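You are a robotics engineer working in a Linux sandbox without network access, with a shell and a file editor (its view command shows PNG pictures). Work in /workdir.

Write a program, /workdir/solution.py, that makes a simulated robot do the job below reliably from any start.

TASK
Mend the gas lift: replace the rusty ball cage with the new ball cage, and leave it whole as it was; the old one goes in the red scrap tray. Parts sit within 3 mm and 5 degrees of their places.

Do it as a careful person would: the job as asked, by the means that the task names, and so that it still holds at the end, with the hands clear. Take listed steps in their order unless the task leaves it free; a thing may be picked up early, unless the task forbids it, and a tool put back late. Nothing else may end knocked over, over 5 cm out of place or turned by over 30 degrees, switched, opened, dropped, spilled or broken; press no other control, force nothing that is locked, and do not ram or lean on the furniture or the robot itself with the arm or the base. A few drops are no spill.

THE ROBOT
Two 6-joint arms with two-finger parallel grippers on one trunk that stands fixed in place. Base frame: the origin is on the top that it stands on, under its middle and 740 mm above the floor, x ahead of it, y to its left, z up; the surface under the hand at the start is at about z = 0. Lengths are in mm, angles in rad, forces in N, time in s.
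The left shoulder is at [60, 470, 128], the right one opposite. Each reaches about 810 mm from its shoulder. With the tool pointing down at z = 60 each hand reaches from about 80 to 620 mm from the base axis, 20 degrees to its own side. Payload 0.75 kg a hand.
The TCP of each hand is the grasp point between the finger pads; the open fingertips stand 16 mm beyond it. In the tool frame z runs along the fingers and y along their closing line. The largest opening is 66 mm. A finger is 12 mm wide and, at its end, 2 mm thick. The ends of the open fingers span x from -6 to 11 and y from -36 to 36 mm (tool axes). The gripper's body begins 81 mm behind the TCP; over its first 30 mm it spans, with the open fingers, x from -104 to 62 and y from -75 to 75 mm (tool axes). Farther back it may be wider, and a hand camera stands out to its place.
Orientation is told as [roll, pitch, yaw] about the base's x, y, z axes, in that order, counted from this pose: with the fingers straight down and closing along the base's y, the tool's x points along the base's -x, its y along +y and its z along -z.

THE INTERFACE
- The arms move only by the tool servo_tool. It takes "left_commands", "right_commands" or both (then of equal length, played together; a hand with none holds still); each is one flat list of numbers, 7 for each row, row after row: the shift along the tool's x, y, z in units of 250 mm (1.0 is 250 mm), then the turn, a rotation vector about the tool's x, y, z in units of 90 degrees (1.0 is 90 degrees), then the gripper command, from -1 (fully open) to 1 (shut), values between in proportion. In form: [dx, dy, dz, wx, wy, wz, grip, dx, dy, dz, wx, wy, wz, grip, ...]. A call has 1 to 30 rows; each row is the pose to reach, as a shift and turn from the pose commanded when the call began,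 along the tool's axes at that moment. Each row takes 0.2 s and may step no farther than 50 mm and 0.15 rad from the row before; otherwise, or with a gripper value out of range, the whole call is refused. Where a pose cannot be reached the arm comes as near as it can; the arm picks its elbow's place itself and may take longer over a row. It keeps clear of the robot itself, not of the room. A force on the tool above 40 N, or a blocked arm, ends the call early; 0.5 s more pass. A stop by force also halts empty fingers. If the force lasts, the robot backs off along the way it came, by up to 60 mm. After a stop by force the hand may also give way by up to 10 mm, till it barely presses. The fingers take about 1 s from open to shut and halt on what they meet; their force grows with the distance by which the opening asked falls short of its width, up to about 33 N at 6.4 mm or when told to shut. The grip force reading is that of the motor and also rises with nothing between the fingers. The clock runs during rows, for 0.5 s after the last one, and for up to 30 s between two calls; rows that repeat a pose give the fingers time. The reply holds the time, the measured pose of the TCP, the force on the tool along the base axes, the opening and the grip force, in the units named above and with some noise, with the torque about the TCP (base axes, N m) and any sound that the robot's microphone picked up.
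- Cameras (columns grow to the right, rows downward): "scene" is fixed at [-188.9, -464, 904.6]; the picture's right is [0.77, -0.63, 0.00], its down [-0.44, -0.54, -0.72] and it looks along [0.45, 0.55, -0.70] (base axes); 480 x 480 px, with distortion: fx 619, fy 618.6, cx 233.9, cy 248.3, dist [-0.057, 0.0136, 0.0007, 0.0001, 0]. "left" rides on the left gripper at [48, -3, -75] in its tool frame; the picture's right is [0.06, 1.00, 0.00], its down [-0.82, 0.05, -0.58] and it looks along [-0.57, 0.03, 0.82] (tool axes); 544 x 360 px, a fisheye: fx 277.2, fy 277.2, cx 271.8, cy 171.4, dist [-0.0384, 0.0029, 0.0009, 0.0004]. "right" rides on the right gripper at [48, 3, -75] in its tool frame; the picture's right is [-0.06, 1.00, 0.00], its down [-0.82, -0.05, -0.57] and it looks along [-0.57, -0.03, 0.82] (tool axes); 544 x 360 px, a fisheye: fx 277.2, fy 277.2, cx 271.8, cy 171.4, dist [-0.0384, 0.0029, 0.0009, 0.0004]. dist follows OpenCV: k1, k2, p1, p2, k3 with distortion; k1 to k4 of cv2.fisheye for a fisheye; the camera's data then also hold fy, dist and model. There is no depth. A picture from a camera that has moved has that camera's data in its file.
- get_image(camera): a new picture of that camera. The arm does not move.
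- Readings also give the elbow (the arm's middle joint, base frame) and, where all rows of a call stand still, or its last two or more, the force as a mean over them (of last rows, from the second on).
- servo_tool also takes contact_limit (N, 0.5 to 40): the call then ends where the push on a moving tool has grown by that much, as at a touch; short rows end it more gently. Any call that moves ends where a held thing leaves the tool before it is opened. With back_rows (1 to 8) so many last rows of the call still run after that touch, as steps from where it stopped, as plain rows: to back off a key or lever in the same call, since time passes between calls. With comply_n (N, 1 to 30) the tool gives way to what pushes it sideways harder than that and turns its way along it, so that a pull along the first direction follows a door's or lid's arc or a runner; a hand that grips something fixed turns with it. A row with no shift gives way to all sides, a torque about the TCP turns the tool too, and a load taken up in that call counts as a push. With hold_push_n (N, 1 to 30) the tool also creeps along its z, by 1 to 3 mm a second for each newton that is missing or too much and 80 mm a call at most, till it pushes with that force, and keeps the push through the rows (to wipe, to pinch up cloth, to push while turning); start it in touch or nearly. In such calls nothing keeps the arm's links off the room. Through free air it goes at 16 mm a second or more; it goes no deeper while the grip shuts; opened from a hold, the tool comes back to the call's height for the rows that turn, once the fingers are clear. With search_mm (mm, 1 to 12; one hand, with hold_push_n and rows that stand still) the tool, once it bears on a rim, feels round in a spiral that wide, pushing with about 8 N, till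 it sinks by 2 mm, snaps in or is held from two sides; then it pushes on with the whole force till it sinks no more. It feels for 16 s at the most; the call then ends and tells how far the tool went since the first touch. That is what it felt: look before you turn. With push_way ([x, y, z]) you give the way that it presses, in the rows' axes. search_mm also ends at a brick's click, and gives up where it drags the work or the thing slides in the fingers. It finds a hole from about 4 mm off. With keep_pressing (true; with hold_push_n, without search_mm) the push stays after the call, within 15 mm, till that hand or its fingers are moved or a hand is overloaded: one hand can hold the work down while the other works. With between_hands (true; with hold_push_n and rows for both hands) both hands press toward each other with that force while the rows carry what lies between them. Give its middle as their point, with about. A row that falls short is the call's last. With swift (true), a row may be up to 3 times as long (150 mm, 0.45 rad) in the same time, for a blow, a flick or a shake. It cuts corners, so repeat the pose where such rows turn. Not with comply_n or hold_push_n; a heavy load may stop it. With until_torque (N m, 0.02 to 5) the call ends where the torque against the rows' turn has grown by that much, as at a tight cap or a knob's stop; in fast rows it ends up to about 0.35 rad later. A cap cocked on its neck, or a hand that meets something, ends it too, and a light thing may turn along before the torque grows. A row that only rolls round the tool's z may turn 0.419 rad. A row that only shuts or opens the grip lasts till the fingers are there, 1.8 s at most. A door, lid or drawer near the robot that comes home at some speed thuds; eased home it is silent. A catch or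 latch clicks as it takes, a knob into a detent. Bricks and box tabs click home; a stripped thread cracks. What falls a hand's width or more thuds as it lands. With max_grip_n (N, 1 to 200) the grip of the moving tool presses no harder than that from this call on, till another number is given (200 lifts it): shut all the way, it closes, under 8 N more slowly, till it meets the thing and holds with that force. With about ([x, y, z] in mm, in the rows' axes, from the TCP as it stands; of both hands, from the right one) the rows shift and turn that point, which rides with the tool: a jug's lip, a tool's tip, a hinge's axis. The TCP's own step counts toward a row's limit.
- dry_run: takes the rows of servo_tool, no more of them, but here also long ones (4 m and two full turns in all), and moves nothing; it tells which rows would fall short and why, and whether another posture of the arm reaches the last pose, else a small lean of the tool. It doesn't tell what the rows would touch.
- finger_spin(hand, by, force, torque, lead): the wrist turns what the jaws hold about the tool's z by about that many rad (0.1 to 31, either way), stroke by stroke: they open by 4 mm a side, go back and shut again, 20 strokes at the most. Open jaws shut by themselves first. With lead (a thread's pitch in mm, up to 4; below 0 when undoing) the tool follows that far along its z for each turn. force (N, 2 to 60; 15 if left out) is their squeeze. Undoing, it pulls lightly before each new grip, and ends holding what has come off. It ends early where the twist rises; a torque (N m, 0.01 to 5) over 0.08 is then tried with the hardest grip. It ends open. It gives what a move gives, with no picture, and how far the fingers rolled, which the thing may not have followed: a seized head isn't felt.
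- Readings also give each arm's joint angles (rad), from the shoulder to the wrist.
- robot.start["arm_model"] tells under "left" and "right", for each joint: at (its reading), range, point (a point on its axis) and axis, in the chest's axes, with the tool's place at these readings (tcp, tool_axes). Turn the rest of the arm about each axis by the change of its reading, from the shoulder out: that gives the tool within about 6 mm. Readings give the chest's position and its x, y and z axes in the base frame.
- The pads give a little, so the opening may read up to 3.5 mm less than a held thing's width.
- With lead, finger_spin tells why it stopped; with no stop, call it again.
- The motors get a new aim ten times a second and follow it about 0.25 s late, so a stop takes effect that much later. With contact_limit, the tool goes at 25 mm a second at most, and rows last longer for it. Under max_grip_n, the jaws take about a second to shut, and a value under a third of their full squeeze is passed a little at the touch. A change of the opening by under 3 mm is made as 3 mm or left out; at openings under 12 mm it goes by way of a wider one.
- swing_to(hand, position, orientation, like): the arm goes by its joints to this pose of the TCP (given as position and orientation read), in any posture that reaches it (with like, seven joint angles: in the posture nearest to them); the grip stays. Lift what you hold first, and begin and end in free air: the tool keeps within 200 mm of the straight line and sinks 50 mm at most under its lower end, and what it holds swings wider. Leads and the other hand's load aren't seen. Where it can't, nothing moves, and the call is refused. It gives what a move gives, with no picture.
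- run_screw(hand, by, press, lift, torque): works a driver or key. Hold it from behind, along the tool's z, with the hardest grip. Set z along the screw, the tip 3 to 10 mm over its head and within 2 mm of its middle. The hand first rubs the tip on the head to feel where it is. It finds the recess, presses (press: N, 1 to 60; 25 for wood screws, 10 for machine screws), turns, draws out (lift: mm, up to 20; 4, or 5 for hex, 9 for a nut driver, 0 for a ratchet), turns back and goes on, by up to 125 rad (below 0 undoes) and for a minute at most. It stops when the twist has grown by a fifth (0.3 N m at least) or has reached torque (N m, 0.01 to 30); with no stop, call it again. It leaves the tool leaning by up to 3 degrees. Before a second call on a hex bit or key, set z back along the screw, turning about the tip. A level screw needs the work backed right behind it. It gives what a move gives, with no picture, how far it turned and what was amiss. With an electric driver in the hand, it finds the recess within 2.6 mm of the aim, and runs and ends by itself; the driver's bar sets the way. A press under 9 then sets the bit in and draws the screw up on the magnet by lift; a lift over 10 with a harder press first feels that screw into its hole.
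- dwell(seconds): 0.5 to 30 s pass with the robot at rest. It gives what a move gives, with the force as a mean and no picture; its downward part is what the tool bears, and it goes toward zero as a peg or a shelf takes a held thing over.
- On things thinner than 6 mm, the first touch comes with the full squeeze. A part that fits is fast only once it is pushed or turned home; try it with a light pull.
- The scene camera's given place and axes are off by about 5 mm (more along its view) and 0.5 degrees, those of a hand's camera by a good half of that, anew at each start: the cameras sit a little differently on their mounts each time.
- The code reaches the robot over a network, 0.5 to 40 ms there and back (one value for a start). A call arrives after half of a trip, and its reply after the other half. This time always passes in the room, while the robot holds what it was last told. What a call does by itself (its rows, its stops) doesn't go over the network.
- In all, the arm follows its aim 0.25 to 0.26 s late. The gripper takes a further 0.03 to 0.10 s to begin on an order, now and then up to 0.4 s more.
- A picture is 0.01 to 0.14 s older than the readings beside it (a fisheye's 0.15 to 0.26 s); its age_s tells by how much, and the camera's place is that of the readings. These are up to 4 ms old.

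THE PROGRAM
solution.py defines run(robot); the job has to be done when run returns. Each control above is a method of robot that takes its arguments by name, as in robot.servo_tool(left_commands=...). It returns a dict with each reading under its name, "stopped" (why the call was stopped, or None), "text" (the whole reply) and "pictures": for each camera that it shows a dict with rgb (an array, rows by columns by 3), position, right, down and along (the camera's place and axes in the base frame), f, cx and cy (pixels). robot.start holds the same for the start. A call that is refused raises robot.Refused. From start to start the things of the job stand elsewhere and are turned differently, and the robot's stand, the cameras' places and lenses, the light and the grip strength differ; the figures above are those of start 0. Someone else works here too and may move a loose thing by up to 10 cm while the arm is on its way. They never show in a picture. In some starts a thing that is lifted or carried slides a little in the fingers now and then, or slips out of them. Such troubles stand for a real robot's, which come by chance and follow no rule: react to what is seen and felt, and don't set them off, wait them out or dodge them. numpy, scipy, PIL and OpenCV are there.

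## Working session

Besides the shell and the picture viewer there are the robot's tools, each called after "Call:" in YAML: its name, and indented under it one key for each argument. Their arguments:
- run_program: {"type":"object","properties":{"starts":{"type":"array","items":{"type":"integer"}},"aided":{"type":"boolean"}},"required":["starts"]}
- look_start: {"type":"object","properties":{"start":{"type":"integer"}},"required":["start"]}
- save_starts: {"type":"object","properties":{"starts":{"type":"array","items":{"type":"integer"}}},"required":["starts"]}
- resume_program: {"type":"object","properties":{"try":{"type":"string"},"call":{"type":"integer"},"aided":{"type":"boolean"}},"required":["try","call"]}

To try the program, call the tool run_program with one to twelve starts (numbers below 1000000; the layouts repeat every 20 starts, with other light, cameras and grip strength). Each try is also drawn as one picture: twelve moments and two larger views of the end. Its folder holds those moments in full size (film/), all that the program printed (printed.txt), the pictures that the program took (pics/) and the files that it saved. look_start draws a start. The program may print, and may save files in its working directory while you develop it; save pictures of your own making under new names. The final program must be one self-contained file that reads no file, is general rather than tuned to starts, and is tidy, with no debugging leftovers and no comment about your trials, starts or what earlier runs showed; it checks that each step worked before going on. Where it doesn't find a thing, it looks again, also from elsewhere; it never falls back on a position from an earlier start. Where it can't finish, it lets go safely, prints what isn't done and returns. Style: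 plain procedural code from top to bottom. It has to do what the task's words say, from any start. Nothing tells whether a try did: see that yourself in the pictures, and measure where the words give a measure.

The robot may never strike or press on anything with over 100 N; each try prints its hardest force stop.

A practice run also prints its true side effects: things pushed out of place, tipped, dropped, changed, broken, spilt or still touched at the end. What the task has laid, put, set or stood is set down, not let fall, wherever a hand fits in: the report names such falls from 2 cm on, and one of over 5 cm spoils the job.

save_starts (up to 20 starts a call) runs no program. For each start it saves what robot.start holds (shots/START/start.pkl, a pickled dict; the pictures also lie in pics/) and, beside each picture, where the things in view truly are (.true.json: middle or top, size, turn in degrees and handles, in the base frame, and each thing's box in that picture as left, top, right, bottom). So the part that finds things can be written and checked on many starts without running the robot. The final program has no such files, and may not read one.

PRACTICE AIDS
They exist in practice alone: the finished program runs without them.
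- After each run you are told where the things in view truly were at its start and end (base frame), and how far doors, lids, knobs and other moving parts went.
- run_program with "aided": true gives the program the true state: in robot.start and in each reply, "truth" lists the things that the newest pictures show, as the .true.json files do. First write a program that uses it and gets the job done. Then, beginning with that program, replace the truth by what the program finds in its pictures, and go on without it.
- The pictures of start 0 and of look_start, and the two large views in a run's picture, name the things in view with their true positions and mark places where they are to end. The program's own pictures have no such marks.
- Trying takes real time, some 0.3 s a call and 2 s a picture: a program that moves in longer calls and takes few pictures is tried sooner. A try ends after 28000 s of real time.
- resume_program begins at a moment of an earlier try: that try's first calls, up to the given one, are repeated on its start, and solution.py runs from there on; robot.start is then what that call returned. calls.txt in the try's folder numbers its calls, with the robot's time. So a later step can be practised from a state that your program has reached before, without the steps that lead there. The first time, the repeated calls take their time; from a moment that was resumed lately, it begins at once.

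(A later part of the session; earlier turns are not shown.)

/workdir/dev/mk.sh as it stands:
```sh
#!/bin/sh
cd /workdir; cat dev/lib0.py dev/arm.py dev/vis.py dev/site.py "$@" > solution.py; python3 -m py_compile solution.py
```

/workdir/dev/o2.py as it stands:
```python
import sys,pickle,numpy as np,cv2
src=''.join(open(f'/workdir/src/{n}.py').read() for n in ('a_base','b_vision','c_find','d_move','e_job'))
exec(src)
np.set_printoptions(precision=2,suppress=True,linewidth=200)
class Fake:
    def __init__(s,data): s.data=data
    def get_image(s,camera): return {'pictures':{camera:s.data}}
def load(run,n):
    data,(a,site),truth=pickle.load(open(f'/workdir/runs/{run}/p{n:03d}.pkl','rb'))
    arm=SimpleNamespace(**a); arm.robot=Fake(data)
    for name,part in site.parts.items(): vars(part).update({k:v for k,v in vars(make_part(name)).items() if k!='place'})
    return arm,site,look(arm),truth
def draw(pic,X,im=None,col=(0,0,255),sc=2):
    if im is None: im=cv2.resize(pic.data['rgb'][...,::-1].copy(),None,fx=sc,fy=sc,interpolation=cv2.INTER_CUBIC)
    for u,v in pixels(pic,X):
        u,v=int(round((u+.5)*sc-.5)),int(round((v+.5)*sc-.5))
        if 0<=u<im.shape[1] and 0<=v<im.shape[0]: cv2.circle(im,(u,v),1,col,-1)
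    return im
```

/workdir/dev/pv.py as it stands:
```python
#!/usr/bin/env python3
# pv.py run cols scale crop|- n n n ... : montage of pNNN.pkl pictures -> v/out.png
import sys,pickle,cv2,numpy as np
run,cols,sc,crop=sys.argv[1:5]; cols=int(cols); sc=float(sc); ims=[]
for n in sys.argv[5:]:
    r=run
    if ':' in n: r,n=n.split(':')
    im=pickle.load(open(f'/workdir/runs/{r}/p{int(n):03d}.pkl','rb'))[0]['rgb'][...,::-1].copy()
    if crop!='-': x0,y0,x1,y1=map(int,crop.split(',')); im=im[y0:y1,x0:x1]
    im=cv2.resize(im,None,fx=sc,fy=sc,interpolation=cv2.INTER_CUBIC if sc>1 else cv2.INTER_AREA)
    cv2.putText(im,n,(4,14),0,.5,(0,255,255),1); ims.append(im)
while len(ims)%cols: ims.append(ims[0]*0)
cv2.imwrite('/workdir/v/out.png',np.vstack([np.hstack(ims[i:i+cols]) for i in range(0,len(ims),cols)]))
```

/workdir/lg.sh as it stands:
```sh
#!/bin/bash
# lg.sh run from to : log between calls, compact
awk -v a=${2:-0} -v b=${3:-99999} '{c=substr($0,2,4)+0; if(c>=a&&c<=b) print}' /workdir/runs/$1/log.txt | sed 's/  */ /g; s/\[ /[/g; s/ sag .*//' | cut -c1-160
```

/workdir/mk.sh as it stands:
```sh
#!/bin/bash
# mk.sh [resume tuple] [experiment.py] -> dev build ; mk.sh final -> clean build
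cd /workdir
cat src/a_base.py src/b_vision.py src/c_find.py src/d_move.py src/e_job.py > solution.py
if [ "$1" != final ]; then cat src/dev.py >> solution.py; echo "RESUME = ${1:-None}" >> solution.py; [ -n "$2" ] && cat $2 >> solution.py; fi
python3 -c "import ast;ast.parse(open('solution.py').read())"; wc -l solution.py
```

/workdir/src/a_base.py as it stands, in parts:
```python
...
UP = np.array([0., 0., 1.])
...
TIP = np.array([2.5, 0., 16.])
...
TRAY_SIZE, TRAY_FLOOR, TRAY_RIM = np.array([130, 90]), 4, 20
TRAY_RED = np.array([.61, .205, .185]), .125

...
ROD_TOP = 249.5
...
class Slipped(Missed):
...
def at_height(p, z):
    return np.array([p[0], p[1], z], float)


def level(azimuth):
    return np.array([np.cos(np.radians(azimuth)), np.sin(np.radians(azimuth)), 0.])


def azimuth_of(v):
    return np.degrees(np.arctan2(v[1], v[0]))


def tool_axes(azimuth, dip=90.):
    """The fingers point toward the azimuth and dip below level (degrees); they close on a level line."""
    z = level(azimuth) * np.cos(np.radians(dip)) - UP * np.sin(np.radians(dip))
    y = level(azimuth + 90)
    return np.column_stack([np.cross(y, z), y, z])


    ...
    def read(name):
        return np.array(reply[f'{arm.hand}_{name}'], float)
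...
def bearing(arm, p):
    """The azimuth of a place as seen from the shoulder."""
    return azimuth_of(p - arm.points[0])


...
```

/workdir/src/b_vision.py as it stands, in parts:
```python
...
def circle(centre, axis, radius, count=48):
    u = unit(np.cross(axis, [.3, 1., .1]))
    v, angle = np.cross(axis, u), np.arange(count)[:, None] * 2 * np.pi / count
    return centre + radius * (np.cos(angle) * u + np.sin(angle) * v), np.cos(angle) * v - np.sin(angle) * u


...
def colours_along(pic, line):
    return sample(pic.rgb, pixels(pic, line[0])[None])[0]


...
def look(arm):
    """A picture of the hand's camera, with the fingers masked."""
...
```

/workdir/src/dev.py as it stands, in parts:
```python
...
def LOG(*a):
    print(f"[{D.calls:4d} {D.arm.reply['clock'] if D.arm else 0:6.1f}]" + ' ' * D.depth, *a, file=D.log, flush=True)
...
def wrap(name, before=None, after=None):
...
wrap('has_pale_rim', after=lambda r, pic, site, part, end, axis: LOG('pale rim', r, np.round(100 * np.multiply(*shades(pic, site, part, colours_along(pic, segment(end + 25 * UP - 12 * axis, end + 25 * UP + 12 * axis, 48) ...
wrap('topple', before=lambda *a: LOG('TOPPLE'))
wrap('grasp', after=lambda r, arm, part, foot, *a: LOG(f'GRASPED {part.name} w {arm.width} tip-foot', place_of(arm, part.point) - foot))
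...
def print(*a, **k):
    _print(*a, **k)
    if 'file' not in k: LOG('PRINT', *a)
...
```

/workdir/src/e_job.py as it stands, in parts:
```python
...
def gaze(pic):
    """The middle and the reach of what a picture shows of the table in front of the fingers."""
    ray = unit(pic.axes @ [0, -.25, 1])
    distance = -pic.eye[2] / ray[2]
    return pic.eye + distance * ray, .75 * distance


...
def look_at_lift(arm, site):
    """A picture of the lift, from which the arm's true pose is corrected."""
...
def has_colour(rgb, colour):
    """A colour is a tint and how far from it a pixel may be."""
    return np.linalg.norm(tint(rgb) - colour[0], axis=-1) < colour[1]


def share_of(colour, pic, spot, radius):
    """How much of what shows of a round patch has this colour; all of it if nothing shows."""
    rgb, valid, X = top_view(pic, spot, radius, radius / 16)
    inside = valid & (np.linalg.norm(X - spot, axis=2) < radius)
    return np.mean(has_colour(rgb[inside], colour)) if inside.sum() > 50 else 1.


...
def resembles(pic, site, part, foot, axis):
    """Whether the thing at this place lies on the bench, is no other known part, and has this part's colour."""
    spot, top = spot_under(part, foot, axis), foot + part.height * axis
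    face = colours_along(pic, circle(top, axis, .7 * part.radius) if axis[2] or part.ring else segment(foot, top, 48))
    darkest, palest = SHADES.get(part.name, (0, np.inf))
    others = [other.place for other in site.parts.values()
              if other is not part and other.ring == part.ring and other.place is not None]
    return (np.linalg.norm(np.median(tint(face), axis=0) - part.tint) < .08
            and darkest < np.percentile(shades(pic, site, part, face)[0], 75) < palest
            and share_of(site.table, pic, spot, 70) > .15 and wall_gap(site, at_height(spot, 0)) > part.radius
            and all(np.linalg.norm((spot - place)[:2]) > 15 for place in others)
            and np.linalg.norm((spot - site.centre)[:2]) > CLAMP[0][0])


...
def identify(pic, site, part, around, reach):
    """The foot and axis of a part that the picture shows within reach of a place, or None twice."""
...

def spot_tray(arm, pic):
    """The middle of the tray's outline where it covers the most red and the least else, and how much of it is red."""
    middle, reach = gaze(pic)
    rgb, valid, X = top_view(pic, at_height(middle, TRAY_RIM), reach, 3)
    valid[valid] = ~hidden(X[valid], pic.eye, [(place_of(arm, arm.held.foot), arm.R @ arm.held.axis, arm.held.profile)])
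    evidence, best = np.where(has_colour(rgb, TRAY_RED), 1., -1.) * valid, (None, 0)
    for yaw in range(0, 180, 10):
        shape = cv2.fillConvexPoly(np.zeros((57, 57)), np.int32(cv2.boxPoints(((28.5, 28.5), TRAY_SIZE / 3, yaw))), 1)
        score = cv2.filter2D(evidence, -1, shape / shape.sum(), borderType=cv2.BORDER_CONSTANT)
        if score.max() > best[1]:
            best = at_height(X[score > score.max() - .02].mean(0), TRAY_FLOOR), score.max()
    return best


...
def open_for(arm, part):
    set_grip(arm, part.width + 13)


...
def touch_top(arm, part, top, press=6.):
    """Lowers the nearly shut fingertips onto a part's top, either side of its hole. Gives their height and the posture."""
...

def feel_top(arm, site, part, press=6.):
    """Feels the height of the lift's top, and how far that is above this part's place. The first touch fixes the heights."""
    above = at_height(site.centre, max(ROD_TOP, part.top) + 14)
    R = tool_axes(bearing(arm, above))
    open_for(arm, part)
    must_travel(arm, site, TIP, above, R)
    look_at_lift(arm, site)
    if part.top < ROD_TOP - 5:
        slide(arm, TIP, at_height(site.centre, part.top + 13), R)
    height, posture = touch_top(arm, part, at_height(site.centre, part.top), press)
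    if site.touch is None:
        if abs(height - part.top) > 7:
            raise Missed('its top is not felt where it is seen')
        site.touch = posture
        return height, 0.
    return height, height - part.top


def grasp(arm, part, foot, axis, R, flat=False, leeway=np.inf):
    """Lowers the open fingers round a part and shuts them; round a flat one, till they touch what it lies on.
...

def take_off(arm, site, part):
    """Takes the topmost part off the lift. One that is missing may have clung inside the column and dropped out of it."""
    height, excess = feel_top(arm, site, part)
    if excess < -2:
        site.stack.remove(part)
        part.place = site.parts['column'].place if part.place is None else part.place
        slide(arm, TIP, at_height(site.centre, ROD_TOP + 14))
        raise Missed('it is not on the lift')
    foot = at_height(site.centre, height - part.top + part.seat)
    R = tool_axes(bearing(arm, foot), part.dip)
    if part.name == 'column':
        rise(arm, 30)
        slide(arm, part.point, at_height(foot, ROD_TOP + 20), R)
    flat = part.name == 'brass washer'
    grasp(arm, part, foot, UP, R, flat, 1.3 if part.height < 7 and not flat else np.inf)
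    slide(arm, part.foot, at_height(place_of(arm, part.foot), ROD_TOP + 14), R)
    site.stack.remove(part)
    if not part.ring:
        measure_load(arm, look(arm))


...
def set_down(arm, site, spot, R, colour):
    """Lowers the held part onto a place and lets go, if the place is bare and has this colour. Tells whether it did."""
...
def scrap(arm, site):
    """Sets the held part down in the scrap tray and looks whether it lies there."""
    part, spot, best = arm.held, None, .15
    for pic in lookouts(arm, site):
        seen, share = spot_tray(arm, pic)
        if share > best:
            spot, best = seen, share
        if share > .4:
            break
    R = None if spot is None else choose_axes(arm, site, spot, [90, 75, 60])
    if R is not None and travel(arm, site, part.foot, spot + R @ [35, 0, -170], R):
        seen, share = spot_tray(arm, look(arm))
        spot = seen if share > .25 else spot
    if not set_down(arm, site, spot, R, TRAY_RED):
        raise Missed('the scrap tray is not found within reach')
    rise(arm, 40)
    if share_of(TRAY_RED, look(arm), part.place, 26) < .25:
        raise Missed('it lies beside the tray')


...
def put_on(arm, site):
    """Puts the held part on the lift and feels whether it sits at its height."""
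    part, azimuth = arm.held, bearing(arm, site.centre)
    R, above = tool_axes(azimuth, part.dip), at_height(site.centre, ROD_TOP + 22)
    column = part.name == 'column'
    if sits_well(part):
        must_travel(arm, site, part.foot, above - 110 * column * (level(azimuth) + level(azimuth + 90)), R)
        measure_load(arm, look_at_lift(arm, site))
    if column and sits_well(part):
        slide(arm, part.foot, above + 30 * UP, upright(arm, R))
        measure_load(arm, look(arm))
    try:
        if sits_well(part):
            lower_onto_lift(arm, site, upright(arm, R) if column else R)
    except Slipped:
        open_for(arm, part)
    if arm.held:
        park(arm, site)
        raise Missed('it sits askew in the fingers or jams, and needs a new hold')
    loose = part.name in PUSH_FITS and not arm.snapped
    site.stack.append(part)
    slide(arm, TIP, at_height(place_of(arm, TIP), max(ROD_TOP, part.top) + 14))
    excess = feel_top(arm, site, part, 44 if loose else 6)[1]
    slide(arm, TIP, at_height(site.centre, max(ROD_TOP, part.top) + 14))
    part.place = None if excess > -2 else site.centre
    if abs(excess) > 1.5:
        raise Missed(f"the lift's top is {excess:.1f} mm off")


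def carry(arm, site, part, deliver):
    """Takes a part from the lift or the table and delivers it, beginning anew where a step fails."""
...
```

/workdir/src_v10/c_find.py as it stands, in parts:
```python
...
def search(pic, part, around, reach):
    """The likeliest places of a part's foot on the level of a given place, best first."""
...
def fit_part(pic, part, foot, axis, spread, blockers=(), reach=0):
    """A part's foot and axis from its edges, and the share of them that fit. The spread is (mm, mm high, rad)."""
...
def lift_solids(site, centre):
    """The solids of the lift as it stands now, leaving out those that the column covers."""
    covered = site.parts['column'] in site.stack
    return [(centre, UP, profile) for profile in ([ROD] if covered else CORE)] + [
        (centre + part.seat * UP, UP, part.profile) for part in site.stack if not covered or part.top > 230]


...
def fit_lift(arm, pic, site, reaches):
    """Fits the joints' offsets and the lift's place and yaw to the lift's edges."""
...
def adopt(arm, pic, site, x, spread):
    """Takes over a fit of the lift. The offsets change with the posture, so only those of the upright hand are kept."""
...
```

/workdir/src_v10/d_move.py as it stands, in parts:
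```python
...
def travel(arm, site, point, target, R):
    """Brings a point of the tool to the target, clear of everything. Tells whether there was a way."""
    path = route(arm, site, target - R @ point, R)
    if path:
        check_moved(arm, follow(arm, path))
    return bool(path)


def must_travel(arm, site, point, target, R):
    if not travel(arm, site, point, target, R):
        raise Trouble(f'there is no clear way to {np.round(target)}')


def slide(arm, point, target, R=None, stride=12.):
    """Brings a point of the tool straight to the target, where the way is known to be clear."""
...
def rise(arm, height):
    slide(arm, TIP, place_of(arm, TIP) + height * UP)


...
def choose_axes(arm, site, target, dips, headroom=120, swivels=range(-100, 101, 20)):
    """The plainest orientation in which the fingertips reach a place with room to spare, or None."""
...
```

```bash
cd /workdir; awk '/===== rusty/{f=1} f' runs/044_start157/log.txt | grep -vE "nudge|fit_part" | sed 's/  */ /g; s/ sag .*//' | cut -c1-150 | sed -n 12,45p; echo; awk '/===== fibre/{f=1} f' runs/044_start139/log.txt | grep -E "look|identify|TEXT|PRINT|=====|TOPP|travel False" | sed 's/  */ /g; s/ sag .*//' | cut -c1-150
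```

```text
[ 321 359.8] FELT rusty cage -0.1 at 221.9 tip [ 297.7 -101.4 222.5] ()
[ 321 359.8] descend [ 297.7 -101.4 222.5] to [298.4 -99.1 217.9] () F [-5.1 -6.7 -5.7]
[ 323 361.2] descended False miss [ 0.1 0.1 -2.6]
[ 324 362.5] slide [298.6 -99.1 222.2] miss [-0.4 -2.6 0.1] F [-2.9 -5.4 -6.5]
[ 324 362.5] descend [ 298.2 -101.6 222.3] to [298.4 -99.1 217.9] () F [-2.9 -5.4 -6.5]
[ 326 364.0] descended False miss [-0.6 0.6 -0.3]
[ 327 365.3] grip 0 -> 22.1 tip [298.4 -99.0 217.5] F [4.4 8.1 5.7]
[ 327 365.3] GRASPED rusty cage w 22.1 tip-foot [-0.1 0.2 1.6]
[ 328 367.2] slide [298.4 -99.0 263.5] miss [-1.1 -3.4 3.5] F [-2.7 -5.9 -6.4]
[ 329 368.7] travel True [ 290.5 -101.1 280.0] miss [-1.9 -1.8 5.0] [ 0.1 -0.3 0.1]
[ 330 368.7] look p027 tip [ 288.6 -102.9 285.0] w 21.4 [('rusty', [277.0, -90.0, 286.0], 0)]
[ 330 368.7] tray [272.7 -27.1 4.0] 0.00
[ 331 371.1] travel True [ 398.8 -205.3 280.0] miss [ 1.7 -0.6 0.1] [ 0.4 0.1 -0.1]
[ 332 371.1] look p028 tip [ 400.6 -205.8 280.1] w 21.4 [('rusty', [392.0, -190.0, 284.0], 1)]
[ 332 371.1] tray [307.7 97.6 4.0] 0.49
[ 333 376.1] travel True [254.1 41.2 159.1] miss [ 1.3 2.1 -2.6] [-0.2 -0.8 0.0]
[ 334 376.1] look p029 tip [255.1 43.0 158.1] w 21.4 [('rusty', [242.0, 53.0, 156.0], 15)]
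[ 334 376.1] tray [305.5 110.9 4.0] 0.56
[ 334 376.1] travel False [305.5 110.9 114.0] miss [-50.1 -67.6 42.5] [-0.2 -0.8 0.0]
[ 334 376.1] PRINT rusty cage: the scrap tray is not found within reach; trying again
[ 335 381.1] travel True [ 290.5 -101.1 280.0] miss [-0.9 -0.8 -5.3] [-0.5 0.3 0.2]
[ 336 381.1] look p030 tip [ 289.6 -101.9 274.7] w 21.4 [('rusty', [278.0, -89.0, 275.0], 1)]
[ 336 381.1] tray [269.8 -24.6 4.0] 0.00
[ 337 383.5] travel True [ 398.8 -205.3 280.0] miss [ 0.1 -1.7 0.9] [0.1 0.7 0.0]
[ 338 383.5] look p031 tip [ 399.0 -207.0 280.9] w 21.4 [('rusty', [390.0, -192.0, 283.0], 1)]
[ 338 383.5] tray [306.4 96.6 4.0] 0.44
[ 339 388.4] travel True [252.8 40.2 159.1] miss [-0.1 3.8 -1.3] [-0.2 -0.6 -0.0]
[ 340 388.4] look p032 tip [252.5 43.7 159.4] w 21.4 [('rusty', [240.0, 54.0, 157.0], 15)]
[ 340 388.4] tray [304.9 111.1 4.0] 0.54
[ 340 388.4] travel False [304.9 111.1 114.0] miss [-52.1 -67.1 43.9] [-0.2 -0.6 -0.0]
[ 340 388.4] PRINT rusty cage: the scrap tray is not found within reach; trying again
[ 341 393.2] travel True [ 290.5 -101.1 280.0] miss [-1.7 1.1 -3.5] [-0.2 0.4 0.3]
[ 342 393.2] look p033 tip [ 288.8 -100.0 276.5] w 21.4 [('rusty', [277.0, -87.0, 276.0], 0)]
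[ 342 393.2] tray [267.3 -22.2 4.0] 0.01

[ 175 205.5] ===== fibre washer park real 278
[ 178 211.4] look p018 tip [289.8 -78.3 268.0] w 36.7 
[ 191 222.1] TEXT ['heard: thud, thud']
[ 192 225.4] PRINT fibre washer: it is not on the lift; trying again
[ 192 225.4] ===== column park real 315
[ 195 231.1] look p019 tip [ 467.8 -396.1 228.8] w 63.0 
[ 195 231.1] identify column [ 473.4 -396.0 -0.3] [0.0 0.0 1.0]
[ 198 235.7] look p020 tip [ 476.9 -395.3 186.8] w 63.0 
[ 198 235.7] identify column [ 471.9 -394.5 0.7] [0.0 0.0 1.0]
[ 200 238.7] look p021 tip [ 476.3 -394.0 114.7] w 63.0 
[ 209 248.4] look p022 tip [ 433.1 -271.0 209.2] w 49.7 [('outer', [427.0, -282.0, 185.0], 1), ('colum', [302.0, -478.0, 18.0], 0)]
[ 225 267.9] look p023 tip [ 467.4 -397.6 72.0] w 36.7 
[ 225 267.9] identify fibre washer None None
[ 227 270.0] look p024 tip [ 478.4 -395.5 171.0] w 36.7 
[ 227 270.0] identify fibre washer None None
[ 229 272.3] look p025 tip [ 395.8 -338.9 167.7] w 36.7 
[ 229 272.3] identify fibre washer None None
[ 231 276.5] look p026 tip [289.5 -99.2 280.4] w 36.7 
[ 231 276.5] identify fibre washer [295.4 27.8 0.0] [0.0 0.0 1.0]
[ 234 288.0] look p027 tip [298.4 28.5 44.8] w 36.7 
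[ 234 288.0] identify fibre washer None None
[ 236 296.4] look p028 tip [ 399.8 -205.0 279.5] w 36.7 
[ 236 296.4] identify fibre washer [276.4 21.8 0.0] [0.0 0.0 1.0]
[ 239 309.0] look p029 tip [276.3 21.2 41.1] w 36.7 
[ 239 309.0] identify fibre washer None None
[ 241 314.0] look p030 tip [141.4 -78.3 272.0] w 36.7 
[ 241 314.0] identify fibre washer [289.5 6.9 11.9] [ 1.0 -0.2 0.0]
[ 244 323.8] look p031 tip [292.8 6.3 32.4] w 36.7 
[ 244 323.8] identify fibre washer None None
[ 246 331.6] look p032 tip [ 234.1 -189.7 280.6] w 36.7 
[ 246 331.6] identify fibre washer None None
[ 248 334.3] look p033 tip [ 346.8 -306.6 281.0] w 36.7 
[ 248 334.3] identify fibre washer [315.3 8.5 11.9] [-0.1 1.0 0.0]
[ 249 336.7] travel False [315.1 10.2 33.4] miss [ 31.9 -316.6 248.1] [ 16.4 -4.1 -91.5]
[ 251 342.2] look p034 tip [ 116.2 -144.2 277.6] w 36.7 
[ 251 342.2] identify fibre washer [243.5 102.6 0.0] [0.0 0.0 1.0]
[ 254 350.3] look p035 tip [244.8 102.8 40.7] w 36.7 
[ 254 350.3] identify fibre washer None None
[ 256 355.8] look p036 tip [ 252.6 -240.8 278.5] w 36.7 
[ 256 355.8] identify fibre washer [351.4 38.5 11.9] [0.2 1.0 0.0]
[ 259 366.5] look p037 tip [352.0 39.0 39.3] w 36.7 
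[ 259 366.5] identify fibre washer None None
[ 261 372.5] look p038 tip [ 296.9 -358.4 278.3] w 36.7 
[ 261 372.5] identify fibre washer None None
[ 263 375.9] look p039 tip [ 278.6 -451.5 280.4] w 36.7 
[ 263 375.9] identify fibre washer None None
[ 265 379.7] look p040 tip [ 456.6 -412.4 283.6] w 36.7 
[ 265 379.7] identify fibre washer None None
[ 265 379.7] PRINT Stopped: the fibre washer was not found within reach.
[ 265 379.7] PRINT Not done: park the fibre washer, park the race, scrap the rusty cage, put on the new cage, put on the race, put on the fibre washer
```

```bash
cd /workdir && ./lg.sh 044_start139 140 192 | grep -vE "fit_part" | awk '!/nudge/ || substr($1,2)+0>178'; python3 dev/pv.py 044_start139 3 1.0 60,0,484,300 15 16 17 18 26 28
```

```text
[145 167.0] descended True miss [-0.4 -0.1 9.1]
[146 167.7] ease tip [289.5 -76.9 233.1] F [-0.2 -0.2 0.2]
[147 169.2] grip 63 -> 62.6 tip [289.5 -77.0 233.2] F [1.1 1.2 1.4]
[147 169.2] FELT column 0.1 at 233.1 tip [289.5 -77.0 233.2] ()
[148 171.0] slide [289.5 -77.0 263.2] miss [-0.4 -1.2 1.7] F [-3.8 -9.1 -7.8]
[149 173.3] slide [290.0 -76.8 269.5] miss [1.2 0.1 -0.1] F [3.2 5.3 4.0]
[150 175.9] slide [290.0 -76.8 190.1] miss [1.0 0.6 1.1] F [0.2 1.4 0.0]
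[151 175.9] look p015 tip [292.2 -74.1 186.9] w 62.6 
[151 175.9] descend [290.9 -76.2 191.2] to [289.7 -77.0 177.5] () F [0.2 1.4 0.0]
[157 180.6] descended False miss [-0.4 -0.4 -0.7]
[158 182.2] grip 0 -> 49.7 tip [291.1 -75.5 172.4] F [1.9 5.1 2.7]
[158 182.2] GRASPED column w 49.7 tip-foot [-0.2 -0.9 103.5]
[159 186.7] slide [289.8 -77.7 263.5] miss [-3.1 -1.7 -2.7] F [-1.7 -2.2 -7.7]
[160 186.7] look p016 tip [289.2 -75.1 360.6] w 49.7 [('outer', [287.0, -87.0, 341.0], 0), ('colum', [302.0, -478.0, 18.0], 0)]
[160 186.7] load column [52.7 0.5 100.2] [-28.4 -0.3]
[161 192.0] travel True [473.5 -397.1 110.0] miss [-1.3 0.8 -1.5] [0.4 0.2 -0.2]
[162 192.0] look p017 tip [474.6 -397.2 206.5] w 49.7 [('outer', [466.0, -407.0, 185.0], 1), ('colum', [302.0, -478.0, 18.0], 0)]
[162 192.0] load column [51.9 0.7 100.6] [-28.1 -0.4]
[163 194.0] slide [473.5 -397.1 14.0] miss [0.7 0.1 -0.9] F [4.8 0.3 -0.9]
[163 194.0] descend [474.2 -396.9 13.1] to [473.5 -397.1 -16.0] () F [4.8 0.3 -0.9]
[172 200.9] descended True miss [3.2 1.2 20.4]
[173 201.7] ease tip [473.5 -397.1 102.3] F [-1.1 0.9 -2.2]
[174 202.8] grip 63 -> 62.6 tip [473.2 -397.8 102.1] F [-4.5 -0.9 -3.4]
[175 205.5] slide [473.2 -397.8 184.4] miss [-1.1 -1.3 5.5] F [-3.7 -1.6 -2.4]
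[175 205.5] ===== fibre washer park real 278
[176 206.8] grip 37 -> 36.7 tip [473.0 -398.7 191.1] F [-4.6 -1.3 -3.1]
[177 211.4] travel True [290.0 -76.8 263.5] miss [-0.1 -1.4 4.5] [1.0 -0.7 0.1]
[178 211.4] look p018 tip [289.8 -78.3 268.0] w 36.7 
[178 211.4] fit_lift 0.67 moves tip by [-0.1 -0.1 -0.0] off [-0.9 0.0 -0.7 5.3 -1.1 0.3] [290.0 -76.8]
[179 213.3] slide [290.0 -76.8 242.5] miss [-0.1 2.0 -4.8] F [4.9 8.7 4.7]
[180 214.6] grip 14 -> 13.7 tip [291.0 -75.3 237.3] F [-0.5 -0.3 -0.4]
[180 214.6] descend [291.0 -75.3 237.3] to [290.0 -76.8 220.5] (6.0,) F [-0.5 -0.3 -0.4]
[181 215.4] nudge [-0.7 -1.0 -2.1] -> [290.0 -77.6 237.5] F [2.2 2.8 1.8] w 13.7
[182 216.1] nudge [-0.0 0.5 -2.2] -> [290.8 -76.4 236.8] F [4.1 5.5 5.2] w 13.7
[183 216.9] nudge [-0.6 -0.3 -2.1] -> [290.7 -76.4 233.3] F [3.7 5.4 5.6] w 13.7
[184 217.6] nudge [-0.5 -0.3 -2.4] -> [290.5 -76.9 232.1] F [4.3 5.4 4.6] w 13.7
[185 218.4] nudge [-0.3 0.0 -2.0] -> [290.5 -76.8 231.7] F [3.0 1.6 2.2] w 13.7
[186 219.1] nudge [-0.3 -0.0 -2.4] -> [290.3 -76.7 229.2] F [4.3 5.9 5.9] w 13.7
[187 219.8] nudge [-0.3 -0.1 -2.6] -> [289.9 -77.5 227.4] F [4.9 4.1 4.7] w 14.0
[188 220.6] nudge [0.0 0.5 -2.0] -> [289.7 -77.7 226.3] F [4.4 3.2 4.8] w 14.0
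[189 221.3] nudge [0.2 0.6 -2.2] -> [290.1 -77.2 225.7] F [5.0 7.0 14.3] w 14.0
[189 221.3] descended True miss [0.1 -0.4 5.2]
[190 222.1] ease tip [290.0 -77.0 225.8] F [-1.1 -5.1 -0.5]
[191 222.1] TEXT ['heard: thud, thud']
[191 223.4] grip 37 -> 37.1 tip [289.2 -76.4 226.1] F [-2.3 -4.3 -3.1]
[191 223.4] FELT fibre washer -3.8 at 225.7 tip [289.2 -76.4 226.1] ()
[192 225.4] slide [290.0 -76.8 263.5] miss [-0.3 0.2 1.9] F [-5.4 -8.7 -7.8]
[192 225.4] PRINT fibre washer: it is not on the lift; trying again
[192 225.4] ===== column park real 315
```

View /workdir/v/out.png

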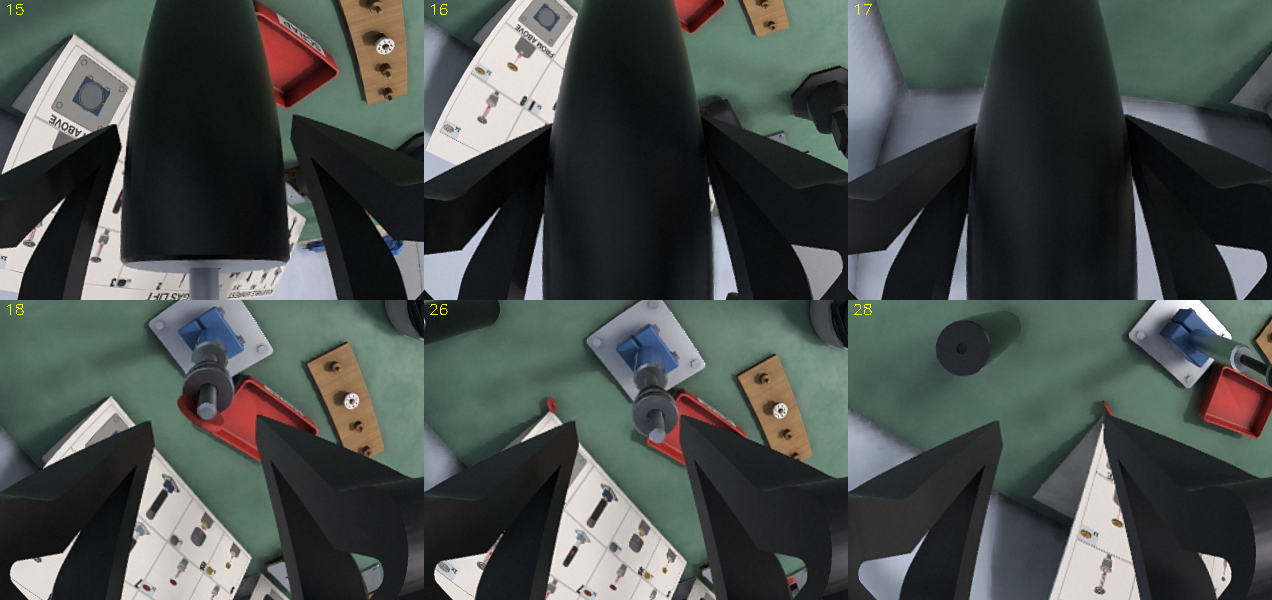

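```bash
cd /workdir && python3 - <<'E'
import re,glob,os,pickle,cv2,numpy as np
ims=[];n_all=0
for d in sorted(glob.glob('runs/04[134]_start*')+glob.glob('runs/03[2-5]_start*')):
    L=open(d+'/log.txt').read().split('\n')
    i=[k for k,l in enumerate(L) if '===== fibre washer park' in l]
    if not i: continue
    n=[int(re.search(r'look p(\d+)',l).group(1)) for l in L[i[0]:] if 'look p' in l][0]
    felt=[l for l in L[i[0]:] if 'FELT fibre' in l]
    f=float(re.search(r'washer (-?[\d.]+)',felt[0]).group(1)) if felt else 99
    j=[k for k,l in enumerate(L) if '===== column park' in l][0]
    k=L.index(felt[0]) if felt else len(L)
    th=[l[1:5].strip() for l in L[j:k] if 'thud' in l]
    n_all+=1
    if f<-2 or f>1.5:
        im=pickle.load(open(f'{d}/p{n:03d}.pkl','rb'))[0]['rgb'][...,::-1][50:140,225:315].copy()
        im=cv2.resize(im,None,fx=1.5,fy=1.5,interpolation=cv2.INTER_CUBIC)
        cv2.putText(im,d[6:8]+'_'+d.split('start')[1]+(' T' if th else ''),(2,12),0,.4,(0,255,255),1); ims.append(im)
print(n_all,len(ims))
while len(ims)%10: ims.append(ims[0]*0)
cv2.imwrite('v/out.png',np.vstack([np.hstack(ims[i:i+10]) for i in range(0,len(ims),10)]))
im=pickle.load(open('runs/044_start139/p018.pkl','rb'))[0]['rgb'][...,::-1][40:150,210:320]
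cv2.imwrite('v/out2.png',cv2.resize(im,None,fx=5,fy=5,interpolation=cv2.INTER_CUBIC))
E
```

```text
79 46
```

View /workdir/v/out.png

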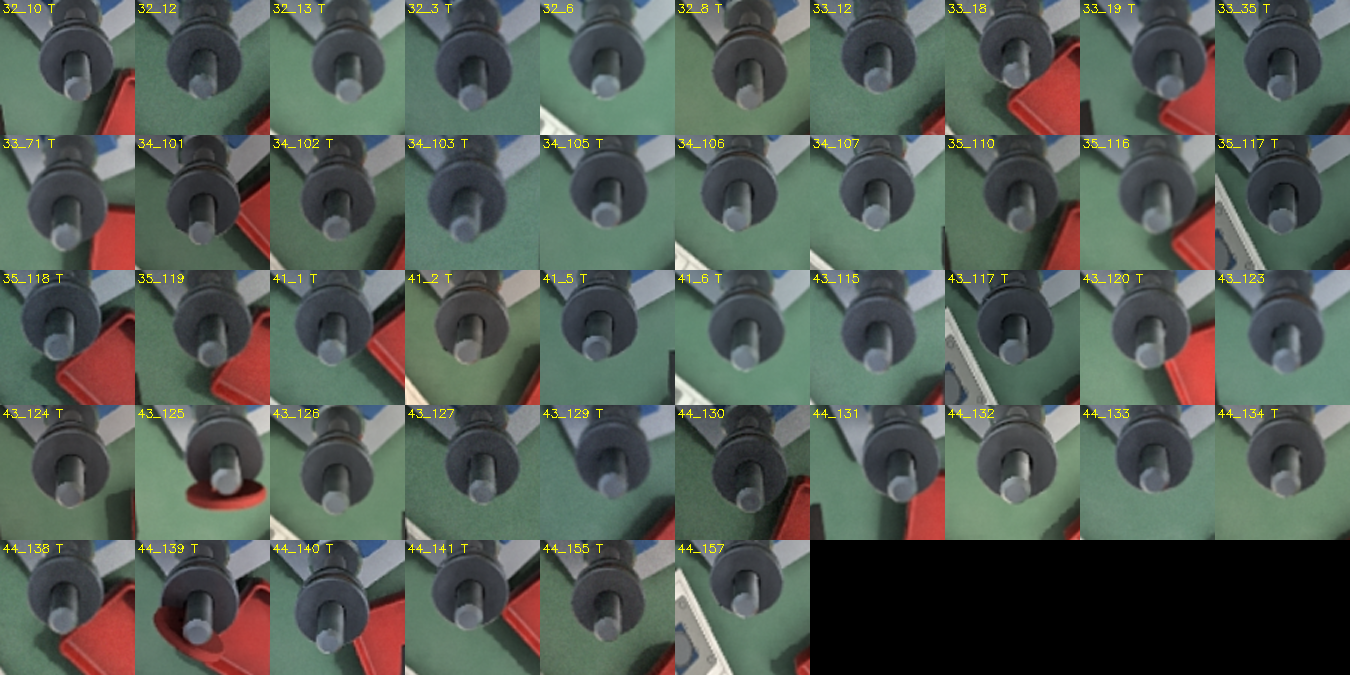

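View /workdir/v/out2.png

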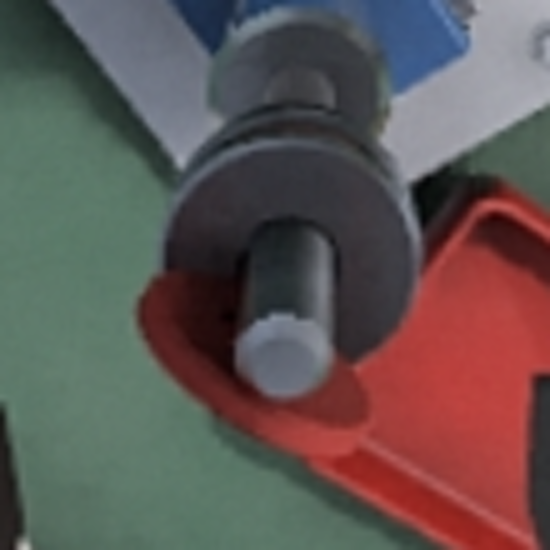

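```bash
cd /workdir && awk '/===== fibre washer park/{f=1} /===== race/{f=0} f' runs/043_start125/log.txt | grep -v fit_part | sed 's/  */ /g; s/ sag .*//' | cut -c1-150 | grep -v nudge | head -40; ls runs/043_start125/s_*; cat > /tmp/t32.py <<'E'
import re,glob,os,time
exec(open('/workdir/dev/o2.py').read())
def on_edge(pic,site,part):
    best=0,None,None
    for azimuth in range(0,360,20):
        axis=level(azimuth)
        foot,tilted,share=fit_part(pic,part,site.centre+5.5*axis+(part.seat+part.radius)*UP,axis,(2,1,.2),lift_solids(site,site.centre)[:-1],reach=6)
        face=colours_along(pic,circle(foot+part.height/2*tilted,tilted,.8*part.radius))
        share*=np.mean(has_colour(face,(part.tint,.12)))>.5
        if share>best[0]: best=share,foot,tilted
    return best
for d in sorted(glob.glob('runs/04[134]_start*')+glob.glob('runs/03[45]_start*')):
    L=open(d+'/log.txt').read().split('\n')
    i=[k for k,l in enumerate(L) if '===== fibre washer park' in l]
    if not i: continue
    n=[int(re.search(r'look p(\d+)',l).group(1)) for l in L[i[0]:] if 'look p' in l][0]
    arm,site,pic,truth=load(os.path.basename(d),n)
    x,share,spread=fit_lift(arm,pic,site,()); adopt(arm,pic,site,x,spread)
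    t=time.time(); b=on_edge(pic,site,site.parts['fibre washer'])
    print(d[5:],n,'%.2f'%b[0],b[0] and (b[1]-site.centre,b[2]),[(q['centre'],q.get('tilt')) for q in truth if 'fibre' in q['name']])
E
python3 /tmp/t32.py | sed 's/array//g' | awk '$3>0'
```

```text
[ 148 168.2] ===== fibre washer park real 199
[ 149 169.5] grip 37 -> 36.5 tip [ 474.5 -398.2 186.1] F [-3.1 0.1 -0.9]
[ 150 174.3] travel True [ 244.7 -113.2 263.5] miss [ 3.4 -1.9 2.0] [ 0.1 -0.7 -0.4]
[ 151 174.3] look p014 tip [ 248.1 -115.1 265.5] w 36.5 
[ 151 174.3] fit_lift 0.65 moves tip by [ 0.2 -0.0 -0.0] off [-0.0 -0.3 0.5 4.4 -0.5 1.2] [ 244.7 -113.2]
[ 152 175.9] slide [ 244.7 -113.2 242.5] miss [ 1.4 1.1 -3.5] F [3.0 7.6 5.1]
[ 153 177.5] grip 14 -> 21.4 tip [ 245.8 -112.1 238.1] F [0.2 3.2 1.3]
[ 153 177.5] descend [ 245.8 -112.1 238.1] to [ 244.7 -113.2 220.5] (6.0,) F [0.2 3.2 1.3]
[ 155 178.9] descended True miss [ 1.0 1.0 17.4]
[ 156 179.7] ease tip [ 245.7 -112.2 238.0] F [-0.8 -2.0 0.0]
[ 157 180.8] grip 37 -> 37.4 tip [ 245.7 -112.0 238.0] F [1.1 1.2 1.5]
[ 157 180.8] FELT fibre washer 8.4 at 237.9 tip [ 245.7 -112.0 238.0] ()
[ 157 180.8] descend [ 245.7 -112.0 238.0] to [ 244.7 -113.2 236.0] () F [1.1 1.2 1.5]
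[ 158 181.6] descended False miss [-0.1 1.2 0.4]
[ 159 182.7] grip 0 -> 21.4 tip [ 244.5 -112.0 236.2] F [2.4 3.0 3.7]
[ 159 182.7] GRASPED fibre washer w 21.4 tip-foot [-0.2 1.2 1.9]
[ 160 184.5] slide [ 244.5 -112.0 263.5] miss [ 0.9 -1.2 -0.2] F [-3.9 -6.5 -7.6]
[ 161 188.5] travel True [ 227.3 -284.1 110.0] miss [-0.7 -1.7 -4.5] [-0.4 0.0 -0.5]
[ 162 188.5] look p015 tip [ 226.6 -285.8 107.4] w 21.4 [('fibre', [236.0, -290.0, 109.0], 90)]
[ 162 188.5] load fibre washer [ 2.5 0.0 17.9] [ 0.2 -0.5]
[ 162 188.5] share_of 1.00 [ 223.9 -287.8 0.0]
[ 163 190.5] slide [ 227.3 -284.1 14.0] miss [ 1.1 -0.4 -3.4] F [4.2 3.4 1.1]
[ 163 190.5] descend [ 228.4 -284.5 10.6] to [ 227.3 -284.1 -16.0] () F [4.2 3.4 1.1]
[ 166 192.7] descended True miss [ 0.5 0.4 23.6]
[ 167 193.4] ease tip [ 227.9 -283.8 9.5] F [-0.2 -0.8 3.7]
[ 168 194.5] grip 37 -> 37.4 tip [ 227.8 -283.7 9.5] F [ 0.0 0.0 -0.6]
[ 169 196.2] slide [ 227.8 -283.7 36.0] miss [ 0.8 -1.1 1.4] F [-2.8 -2.1 -1.4]
runs/043_start125/s_107.pkl
runs/043_start125/s_148.pkl
runs/043_start125/s_169.pkl
runs/043_start125/s_202.pkl
runs/043_start125/s_245.pkl
runs/043_start125/s_319.pkl
runs/043_start125/s_382.pkl
runs/043_start125/s_4.pkl
runs/043_start125/s_40.pkl
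runs/043_start125/s_455.pkl
runs/043_start125/s_579.pkl
runs/043_start125/s_637.pkl
runs/043_start125/s_718.pkl
runs/043_start125/s_73.pkl
034_start100 15 0.41 (([ -8.73,  -2.06, 237.96]), ([-0.93, -0.37, -0.06])) [([288.0, -157.0, 228.0], 0)]
034_start104 12 0.46 (([ -8.2 ,   3.48, 237.95]), ([-0.95,  0.3 ,  0.01])) [([287.0, -86.0, 228.0], 0)]
034_start108 12 0.41 (([ -2.54,  -8.13, 237.78]), ([-0.6 , -0.8 ,  0.03])) [([251.0, -122.0, 228.0], 0)]
034_start109 12 0.35 (([ -2.  ,  -8.09, 237.61]), ([-0.52, -0.85,  0.03])) [([216.0, -86.0, 228.0], 0)]
034_start17 12 0.44 (([  1.76,  -8.7 , 237.79]), ([ 0.16, -0.99, -0.02])) [([287.0, -87.0, 228.0], 0)]
034_start19 12 0.41 (([  6.16,   0.04, 238.15]), ([ 0.94, -0.35, -0.04])) [([287.0, -87.0, 228.0], 0)]
035_start102 14 0.35 (([ -1.63,  -1.71, 237.94]), ([-0.72, -0.68,  0.1 ])) [([287.0, -87.0, 228.0], 0)]
035_start111 14 0.43 (([  4.44,  -1.51, 238.02]), ([ 0.96, -0.27, -0.04])) [([216.0, -86.0, 228.0], 0)]
035_start112 14 0.31 (([ -1.18,  -1.71, 238.03]), ([-0.2 , -0.98,  0.06])) [([287.0, -157.0, 228.0], 0)]
035_start113 14 0.29 (([ -3.7 ,  -7.55, 237.65]), ([-0.79, -0.62,  0.06])) [([287.0, -157.0, 228.0], 0)]
035_start114 14 0.37 (([  4.84,  -7.47, 237.94]), ([ 0.46, -0.89, -0.02])) [([287.0, -157.0, 228.0], 0)]
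035_start17 14 0.40 (([  3.19,  -2.28, 237.92]), ([ 0.7 , -0.71, -0.  ])) [([287.0, -86.0, 228.0], 0)]
041_start10 14 0.51 (([ -8.2 ,   2.63, 237.85]), ([-0.93,  0.37,  0.  ])) [([287.0, -157.0, 228.0], 0)]
041_start7 18 0.32 (([ -1.34,  -2.22, 237.89]), ([-0.8 , -0.59,  0.1 ])) [([358.0, -157.0, 228.0], 0)]
041_start8 14 0.37 (([ -8.1 ,   2.95, 237.92]), ([-0.96,  0.29, -0.01])) [([252.0, -122.0, 228.0], 0)]
041_start9 14 0.46 (([  3.26,  -8.17, 237.91]), ([ 0.5 , -0.86, -0.09])) [([217.0, -87.0, 228.0], 0)]
043_start121 14 0.36 (([ -7.46,   3.27, 237.79]), ([-0.93,  0.35,  0.06])) [([358.0, -157.0, 228.0], 0)]
043_start122 15 0.34 (([  1.17,   1.47, 237.6 ]), ([ 0.81,  0.57, -0.14])) [([287.0, -87.0, 228.0], 0)]
043_start125 14 0.73 (([  3.27,   5.19, 237.64]), ([0.44, 0.89, 0.12])) [([255.0, -115.0, 237.0], 84)]
043_start128 14 0.35 (([ -2.4 ,  -8.15, 237.7 ]), ([-0.58, -0.82,  0.03])) [([252.0, -122.0, 228.0], 0)]
044_start136 14 0.38 (([ -8.25,   3.02, 237.91]), ([-0.93,  0.37, -0.03])) [([358.0, -157.0, 228.0], 0)]
044_start138 14 0.23 (([  1.64,   8.47, 238.04]), ([0.41, 0.91, 0.05])) []
044_start139 18 0.83 (([  3.53,   1.8 , 237.51]), ([0.92, 0.39, 0.02])) [([292.0, -84.0, 237.0], 90)]
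```

```bash
cd /workdir && python3 - <<'E'
p='src/e_job.py'; s=open(p).read()
old=s[s.index('def feel_top('):s.index("    height, posture = touch_top(arm, part, at_height(site.centre, part.top), press)")]
s=s.replace(old,'''def hover(arm, site, part):
    """Brings the fingers, opened for a part, above the lift. Gives a picture of it."""
    open_for(arm, part)
    must_travel(arm, site, TIP, at_height(site.centre, max(ROD_TOP, part.top) + 14), tool_axes(bearing(arm, site.centre)))
    return look_at_lift(arm, site)


def feel_top(arm, site, part, press=6.):
    """Feels the height of the lift's top, and how far that is above this part's place. The first touch fixes the heights."""
    if part.top < ROD_TOP - 5:
        slide(arm, TIP, at_height(site.centre, part.top + 13), tool_axes(bearing(arm, site.centre)))
''')
s=s.replace('''def take_off(arm, site, part):
    """Takes the topmost part off the lift. One that is missing may have clung inside the column and dropped out of it."""
    height, excess''','''def take_off_on_edge(arm, site, part, foot, axis):
    """Takes a ring that stands on its edge beside the rod by its rim, with its lowest point as its foot."""
    middle, azimuth = foot + part.height / 2 * axis, bearing(arm, foot)
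    R = tool_axes(azimuth + (azimuth_of(axis) - azimuth + 90) % 180 - 90)
    slide(arm, TIP, at_height(middle, ROD_TOP + 14), R)
    grasp(arm, part, middle - (part.hold + 3) * UP, UP, R)
    part.foot = arm.R.T @ (at_height(middle, part.seat) - arm.p)
    rise(arm, ROD_TOP + 14 - part.seat)
    site.stack.remove(part)


def take_off(arm, site, part):
    """Takes the topmost part off the lift.

    The washer under the column may cling inside it, and drop out beside the rod or where the column is set down."""
    pic = hover(arm, site, part)
    foot, axis = spot_on_edge(pic, site, part) if part.name == 'fibre washer' else (None, None)
    if foot is not None:
        return take_off_on_edge(arm, site, part, foot, axis)
    height, excess''')
s=s.replace('''    excess = feel_top(arm, site, part, 44 if loose else 6)[1]''','''    hover(arm, site, part)
    excess = feel_top(arm, site, part, 44 if loose else 6)[1]''')
s=s.replace('''def spot_tray(''','''def spot_on_edge(pic, site, part):
    """The foot and axis of the lift's topmost ring if it stands on its edge beside the rod, or None twice."""
    best = .62, None, None
    for azimuth in range(0, 360, 20):
        guess = site.centre + 5.5 * level(azimuth) + (part.seat + part.radius) * UP
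        foot, axis, share = fit_part(pic, part, guess, level(azimuth), (2, 1, .2), lift_solids(site, site.centre)[:-1], 6)
        face = colours_along(pic, circle(foot + part.height / 2 * axis, axis, .8 * part.radius))
        if share > best[0] and np.mean(has_colour(face, (part.tint, .12))) > .5:
            best = share, foot, axis
    return best[1:]


def spot_tray(''')
s=s.replace('''    """Whether the thing at this place lies on the bench, is no other known part, and has this part's colour."""''','''    """Whether the thing at this place has this part's colour, lies on the bench, and belongs to nothing else."""''')
s=s.replace('''            and all(np.linalg.norm((spot - place)''','''            and not (part.ring and share_of((part.tint, .08), pic, spot, 40) > .3)
            and all(np.linalg.norm((spot - place)''')
old=s[s.index("    R = None if spot is None else choose_axes(arm, site, spot, [90, 75, 60])"):s.index("    if not set_down(arm, site, spot, R, TRAY_RED):")]
s=s.replace(old,'''    R = None if spot is None else choose_axes(arm, site, spot, TRAY_DIPS)
    if R is not None and travel(arm, site, part.foot, spot + R @ [35, 0, -170], R):
        seen, share = spot_tray(arm, look(arm))
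        if share > .25:
            spot, R = seen, choose_axes(arm, site, seen, TRAY_DIPS)
''')
open(p,'w').write(s)
p='src/a_base.py'; s=open(p).read()
s=s.replace("TRAY_RED = np","TRAY_DIPS = [90, 75, 60, 45]\nTRAY_RED = np")
open(p,'w').write(s)
p='src/dev.py'; s=open(p).read()
s=s.replace("wrap('topple'","wrap('take_off_on_edge', before=lambda arm, site, part, foot, axis: LOG('TOPPLE on lift', foot, axis))\nwrap('topple'")
open(p,'w').write(s)
E
cat /tmp/t17.py; cat > /tmp/t33.py <<'E'
exec(open('/workdir/dev/o2.py').read())
for n in (26,28,30,32,33,34,36,38,40):
    arm,site,pic,truth=load('044_start139',n); part=site.parts['fibre washer']
    print(n,identify(pic,site,part,*gaze(pic)),gaze(pic),[(q['centre'],q.get('tilt')) for q in truth if 'fibre' in q['name']])
E
python3 /tmp/t33.py | sed 's/array//g'
```

```text
exec(open('/workdir/dev/o2.py').read())
import re,glob,sys,time
# replay identify on logged pictures, compare with the log
for d in sorted(sum((glob.glob(f'/workdir/runs/{p}') for p in sys.argv[1:]),[])):
    n=None; prev=None
    for l in open(d+'/log.txt'):
        m=re.search(r'look p(\d+)',l)
        if m: n=int(m.group(1))
        m=re.search(r'identify ([a-z ]+?) (?:None None|\[([^\]]*)\] \[([^\]]*)\])',l)
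        if m:
            name=m.group(1); foot=m.group(2) and np.array(m.group(2).split(),float)
            arm,site,pic,truth=load(d.split('/')[-1],n); part=site.parts[name]
            close=part.place is not None and np.linalg.norm((place_of(arm,part.point)-part.place)[:2])<14 and prev==(name,n-1,True)
            t=time.time()
            f,a=identify(pic,site,part,*((part.place,45) if close else gaze(pic)))
            prev=(name,n,foot is not None)
            if (f is None)!=(foot is None) or f is not None and (np.linalg.norm(f-foot)>2.5 or not a[2]): print(d.split('/')[-1],n,name,'close' if close else 'far','log',foot,'now',f,a,round(time.time()-t,1),flush=True)
26 (([442.79, -93.77,  11.9 ]), ([-0.97,  0.26,  0.  ])) (([345.99, -20.16,   0.  ]), np.float64(295.0200025123922)) [([438.0, -104.0, 11.0], 90)]
28 (None, None) (([ 480.13, -146.35,    0.  ]), np.float64(294.9284275928145)) [([438.0, -104.0, 11.0], 90)]
30 (([289.51,   6.87,  11.9 ]), ([ 0.99, -0.16,  0.  ])) (([163.09,   8.14,   0.  ]), np.float64(287.1252279614676)) [([438.0, -104.0, 11.0], 90)]
32 (None, None) (([ 289.45, -107.28,    0.  ]), np.float64(295.62960489006645)) []
33 (([315.35,   8.54,  11.9 ]), ([-0.14,  0.99,  0.  ])) (([ 433.92, -260.56,    0.  ]), np.float64(295.7885197352606)) []
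34 (None, None) (([ 121.32, -127.4 ,    0.  ]), np.float64(281.0020804855204)) [([438.0, -104.0, 11.0], 90)]
36 (([351.45,  38.55,  11.9 ]), ([0.2 , 0.98, 0.  ])) (([ 265.96, -228.66,    0.  ]), np.float64(281.76653011969364)) [([438.0, -104.0, 11.0], 90)]
38 (None, None) (([ 314.03, -352.76,    0.  ]), np.float64(281.58608509972464)) []
40 (None, None) (([ 557.95, -400.73,    0.  ]), np.float64(298.4883726487976)) [([438.0, -104.0, 11.0], 90)]
```

```bash
cd /workdir && cat > dev/e_edge.py <<'E'
def experiment(arm, site):
    part = site.parts['fibre washer']
    try:
        carry(arm, site, part, park)
        carry(arm, site, part, put_on)
        print('Done')
    except Trouble as t: print('Stopped:', t)
E
ls runs/044_start157/s_* runs/044_start139/s_*; ./mk.sh "('044_start139',175,4,5)" dev/e_edge.py
```

```text
runs/044_start139/s_10.pkl
runs/044_start139/s_102.pkl
runs/044_start139/s_133.pkl
runs/044_start139/s_175.pkl
runs/044_start139/s_192.pkl
runs/044_start139/s_48.pkl
runs/044_start157/s_138.pkl
runs/044_start157/s_185.pkl
runs/044_start157/s_202.pkl
runs/044_start157/s_272.pkl
runs/044_start157/s_305.pkl
runs/044_start157/s_43.pkl
runs/044_start157/s_6.pkl
runs/044_start157/s_81.pkl
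1377 solution.py
```

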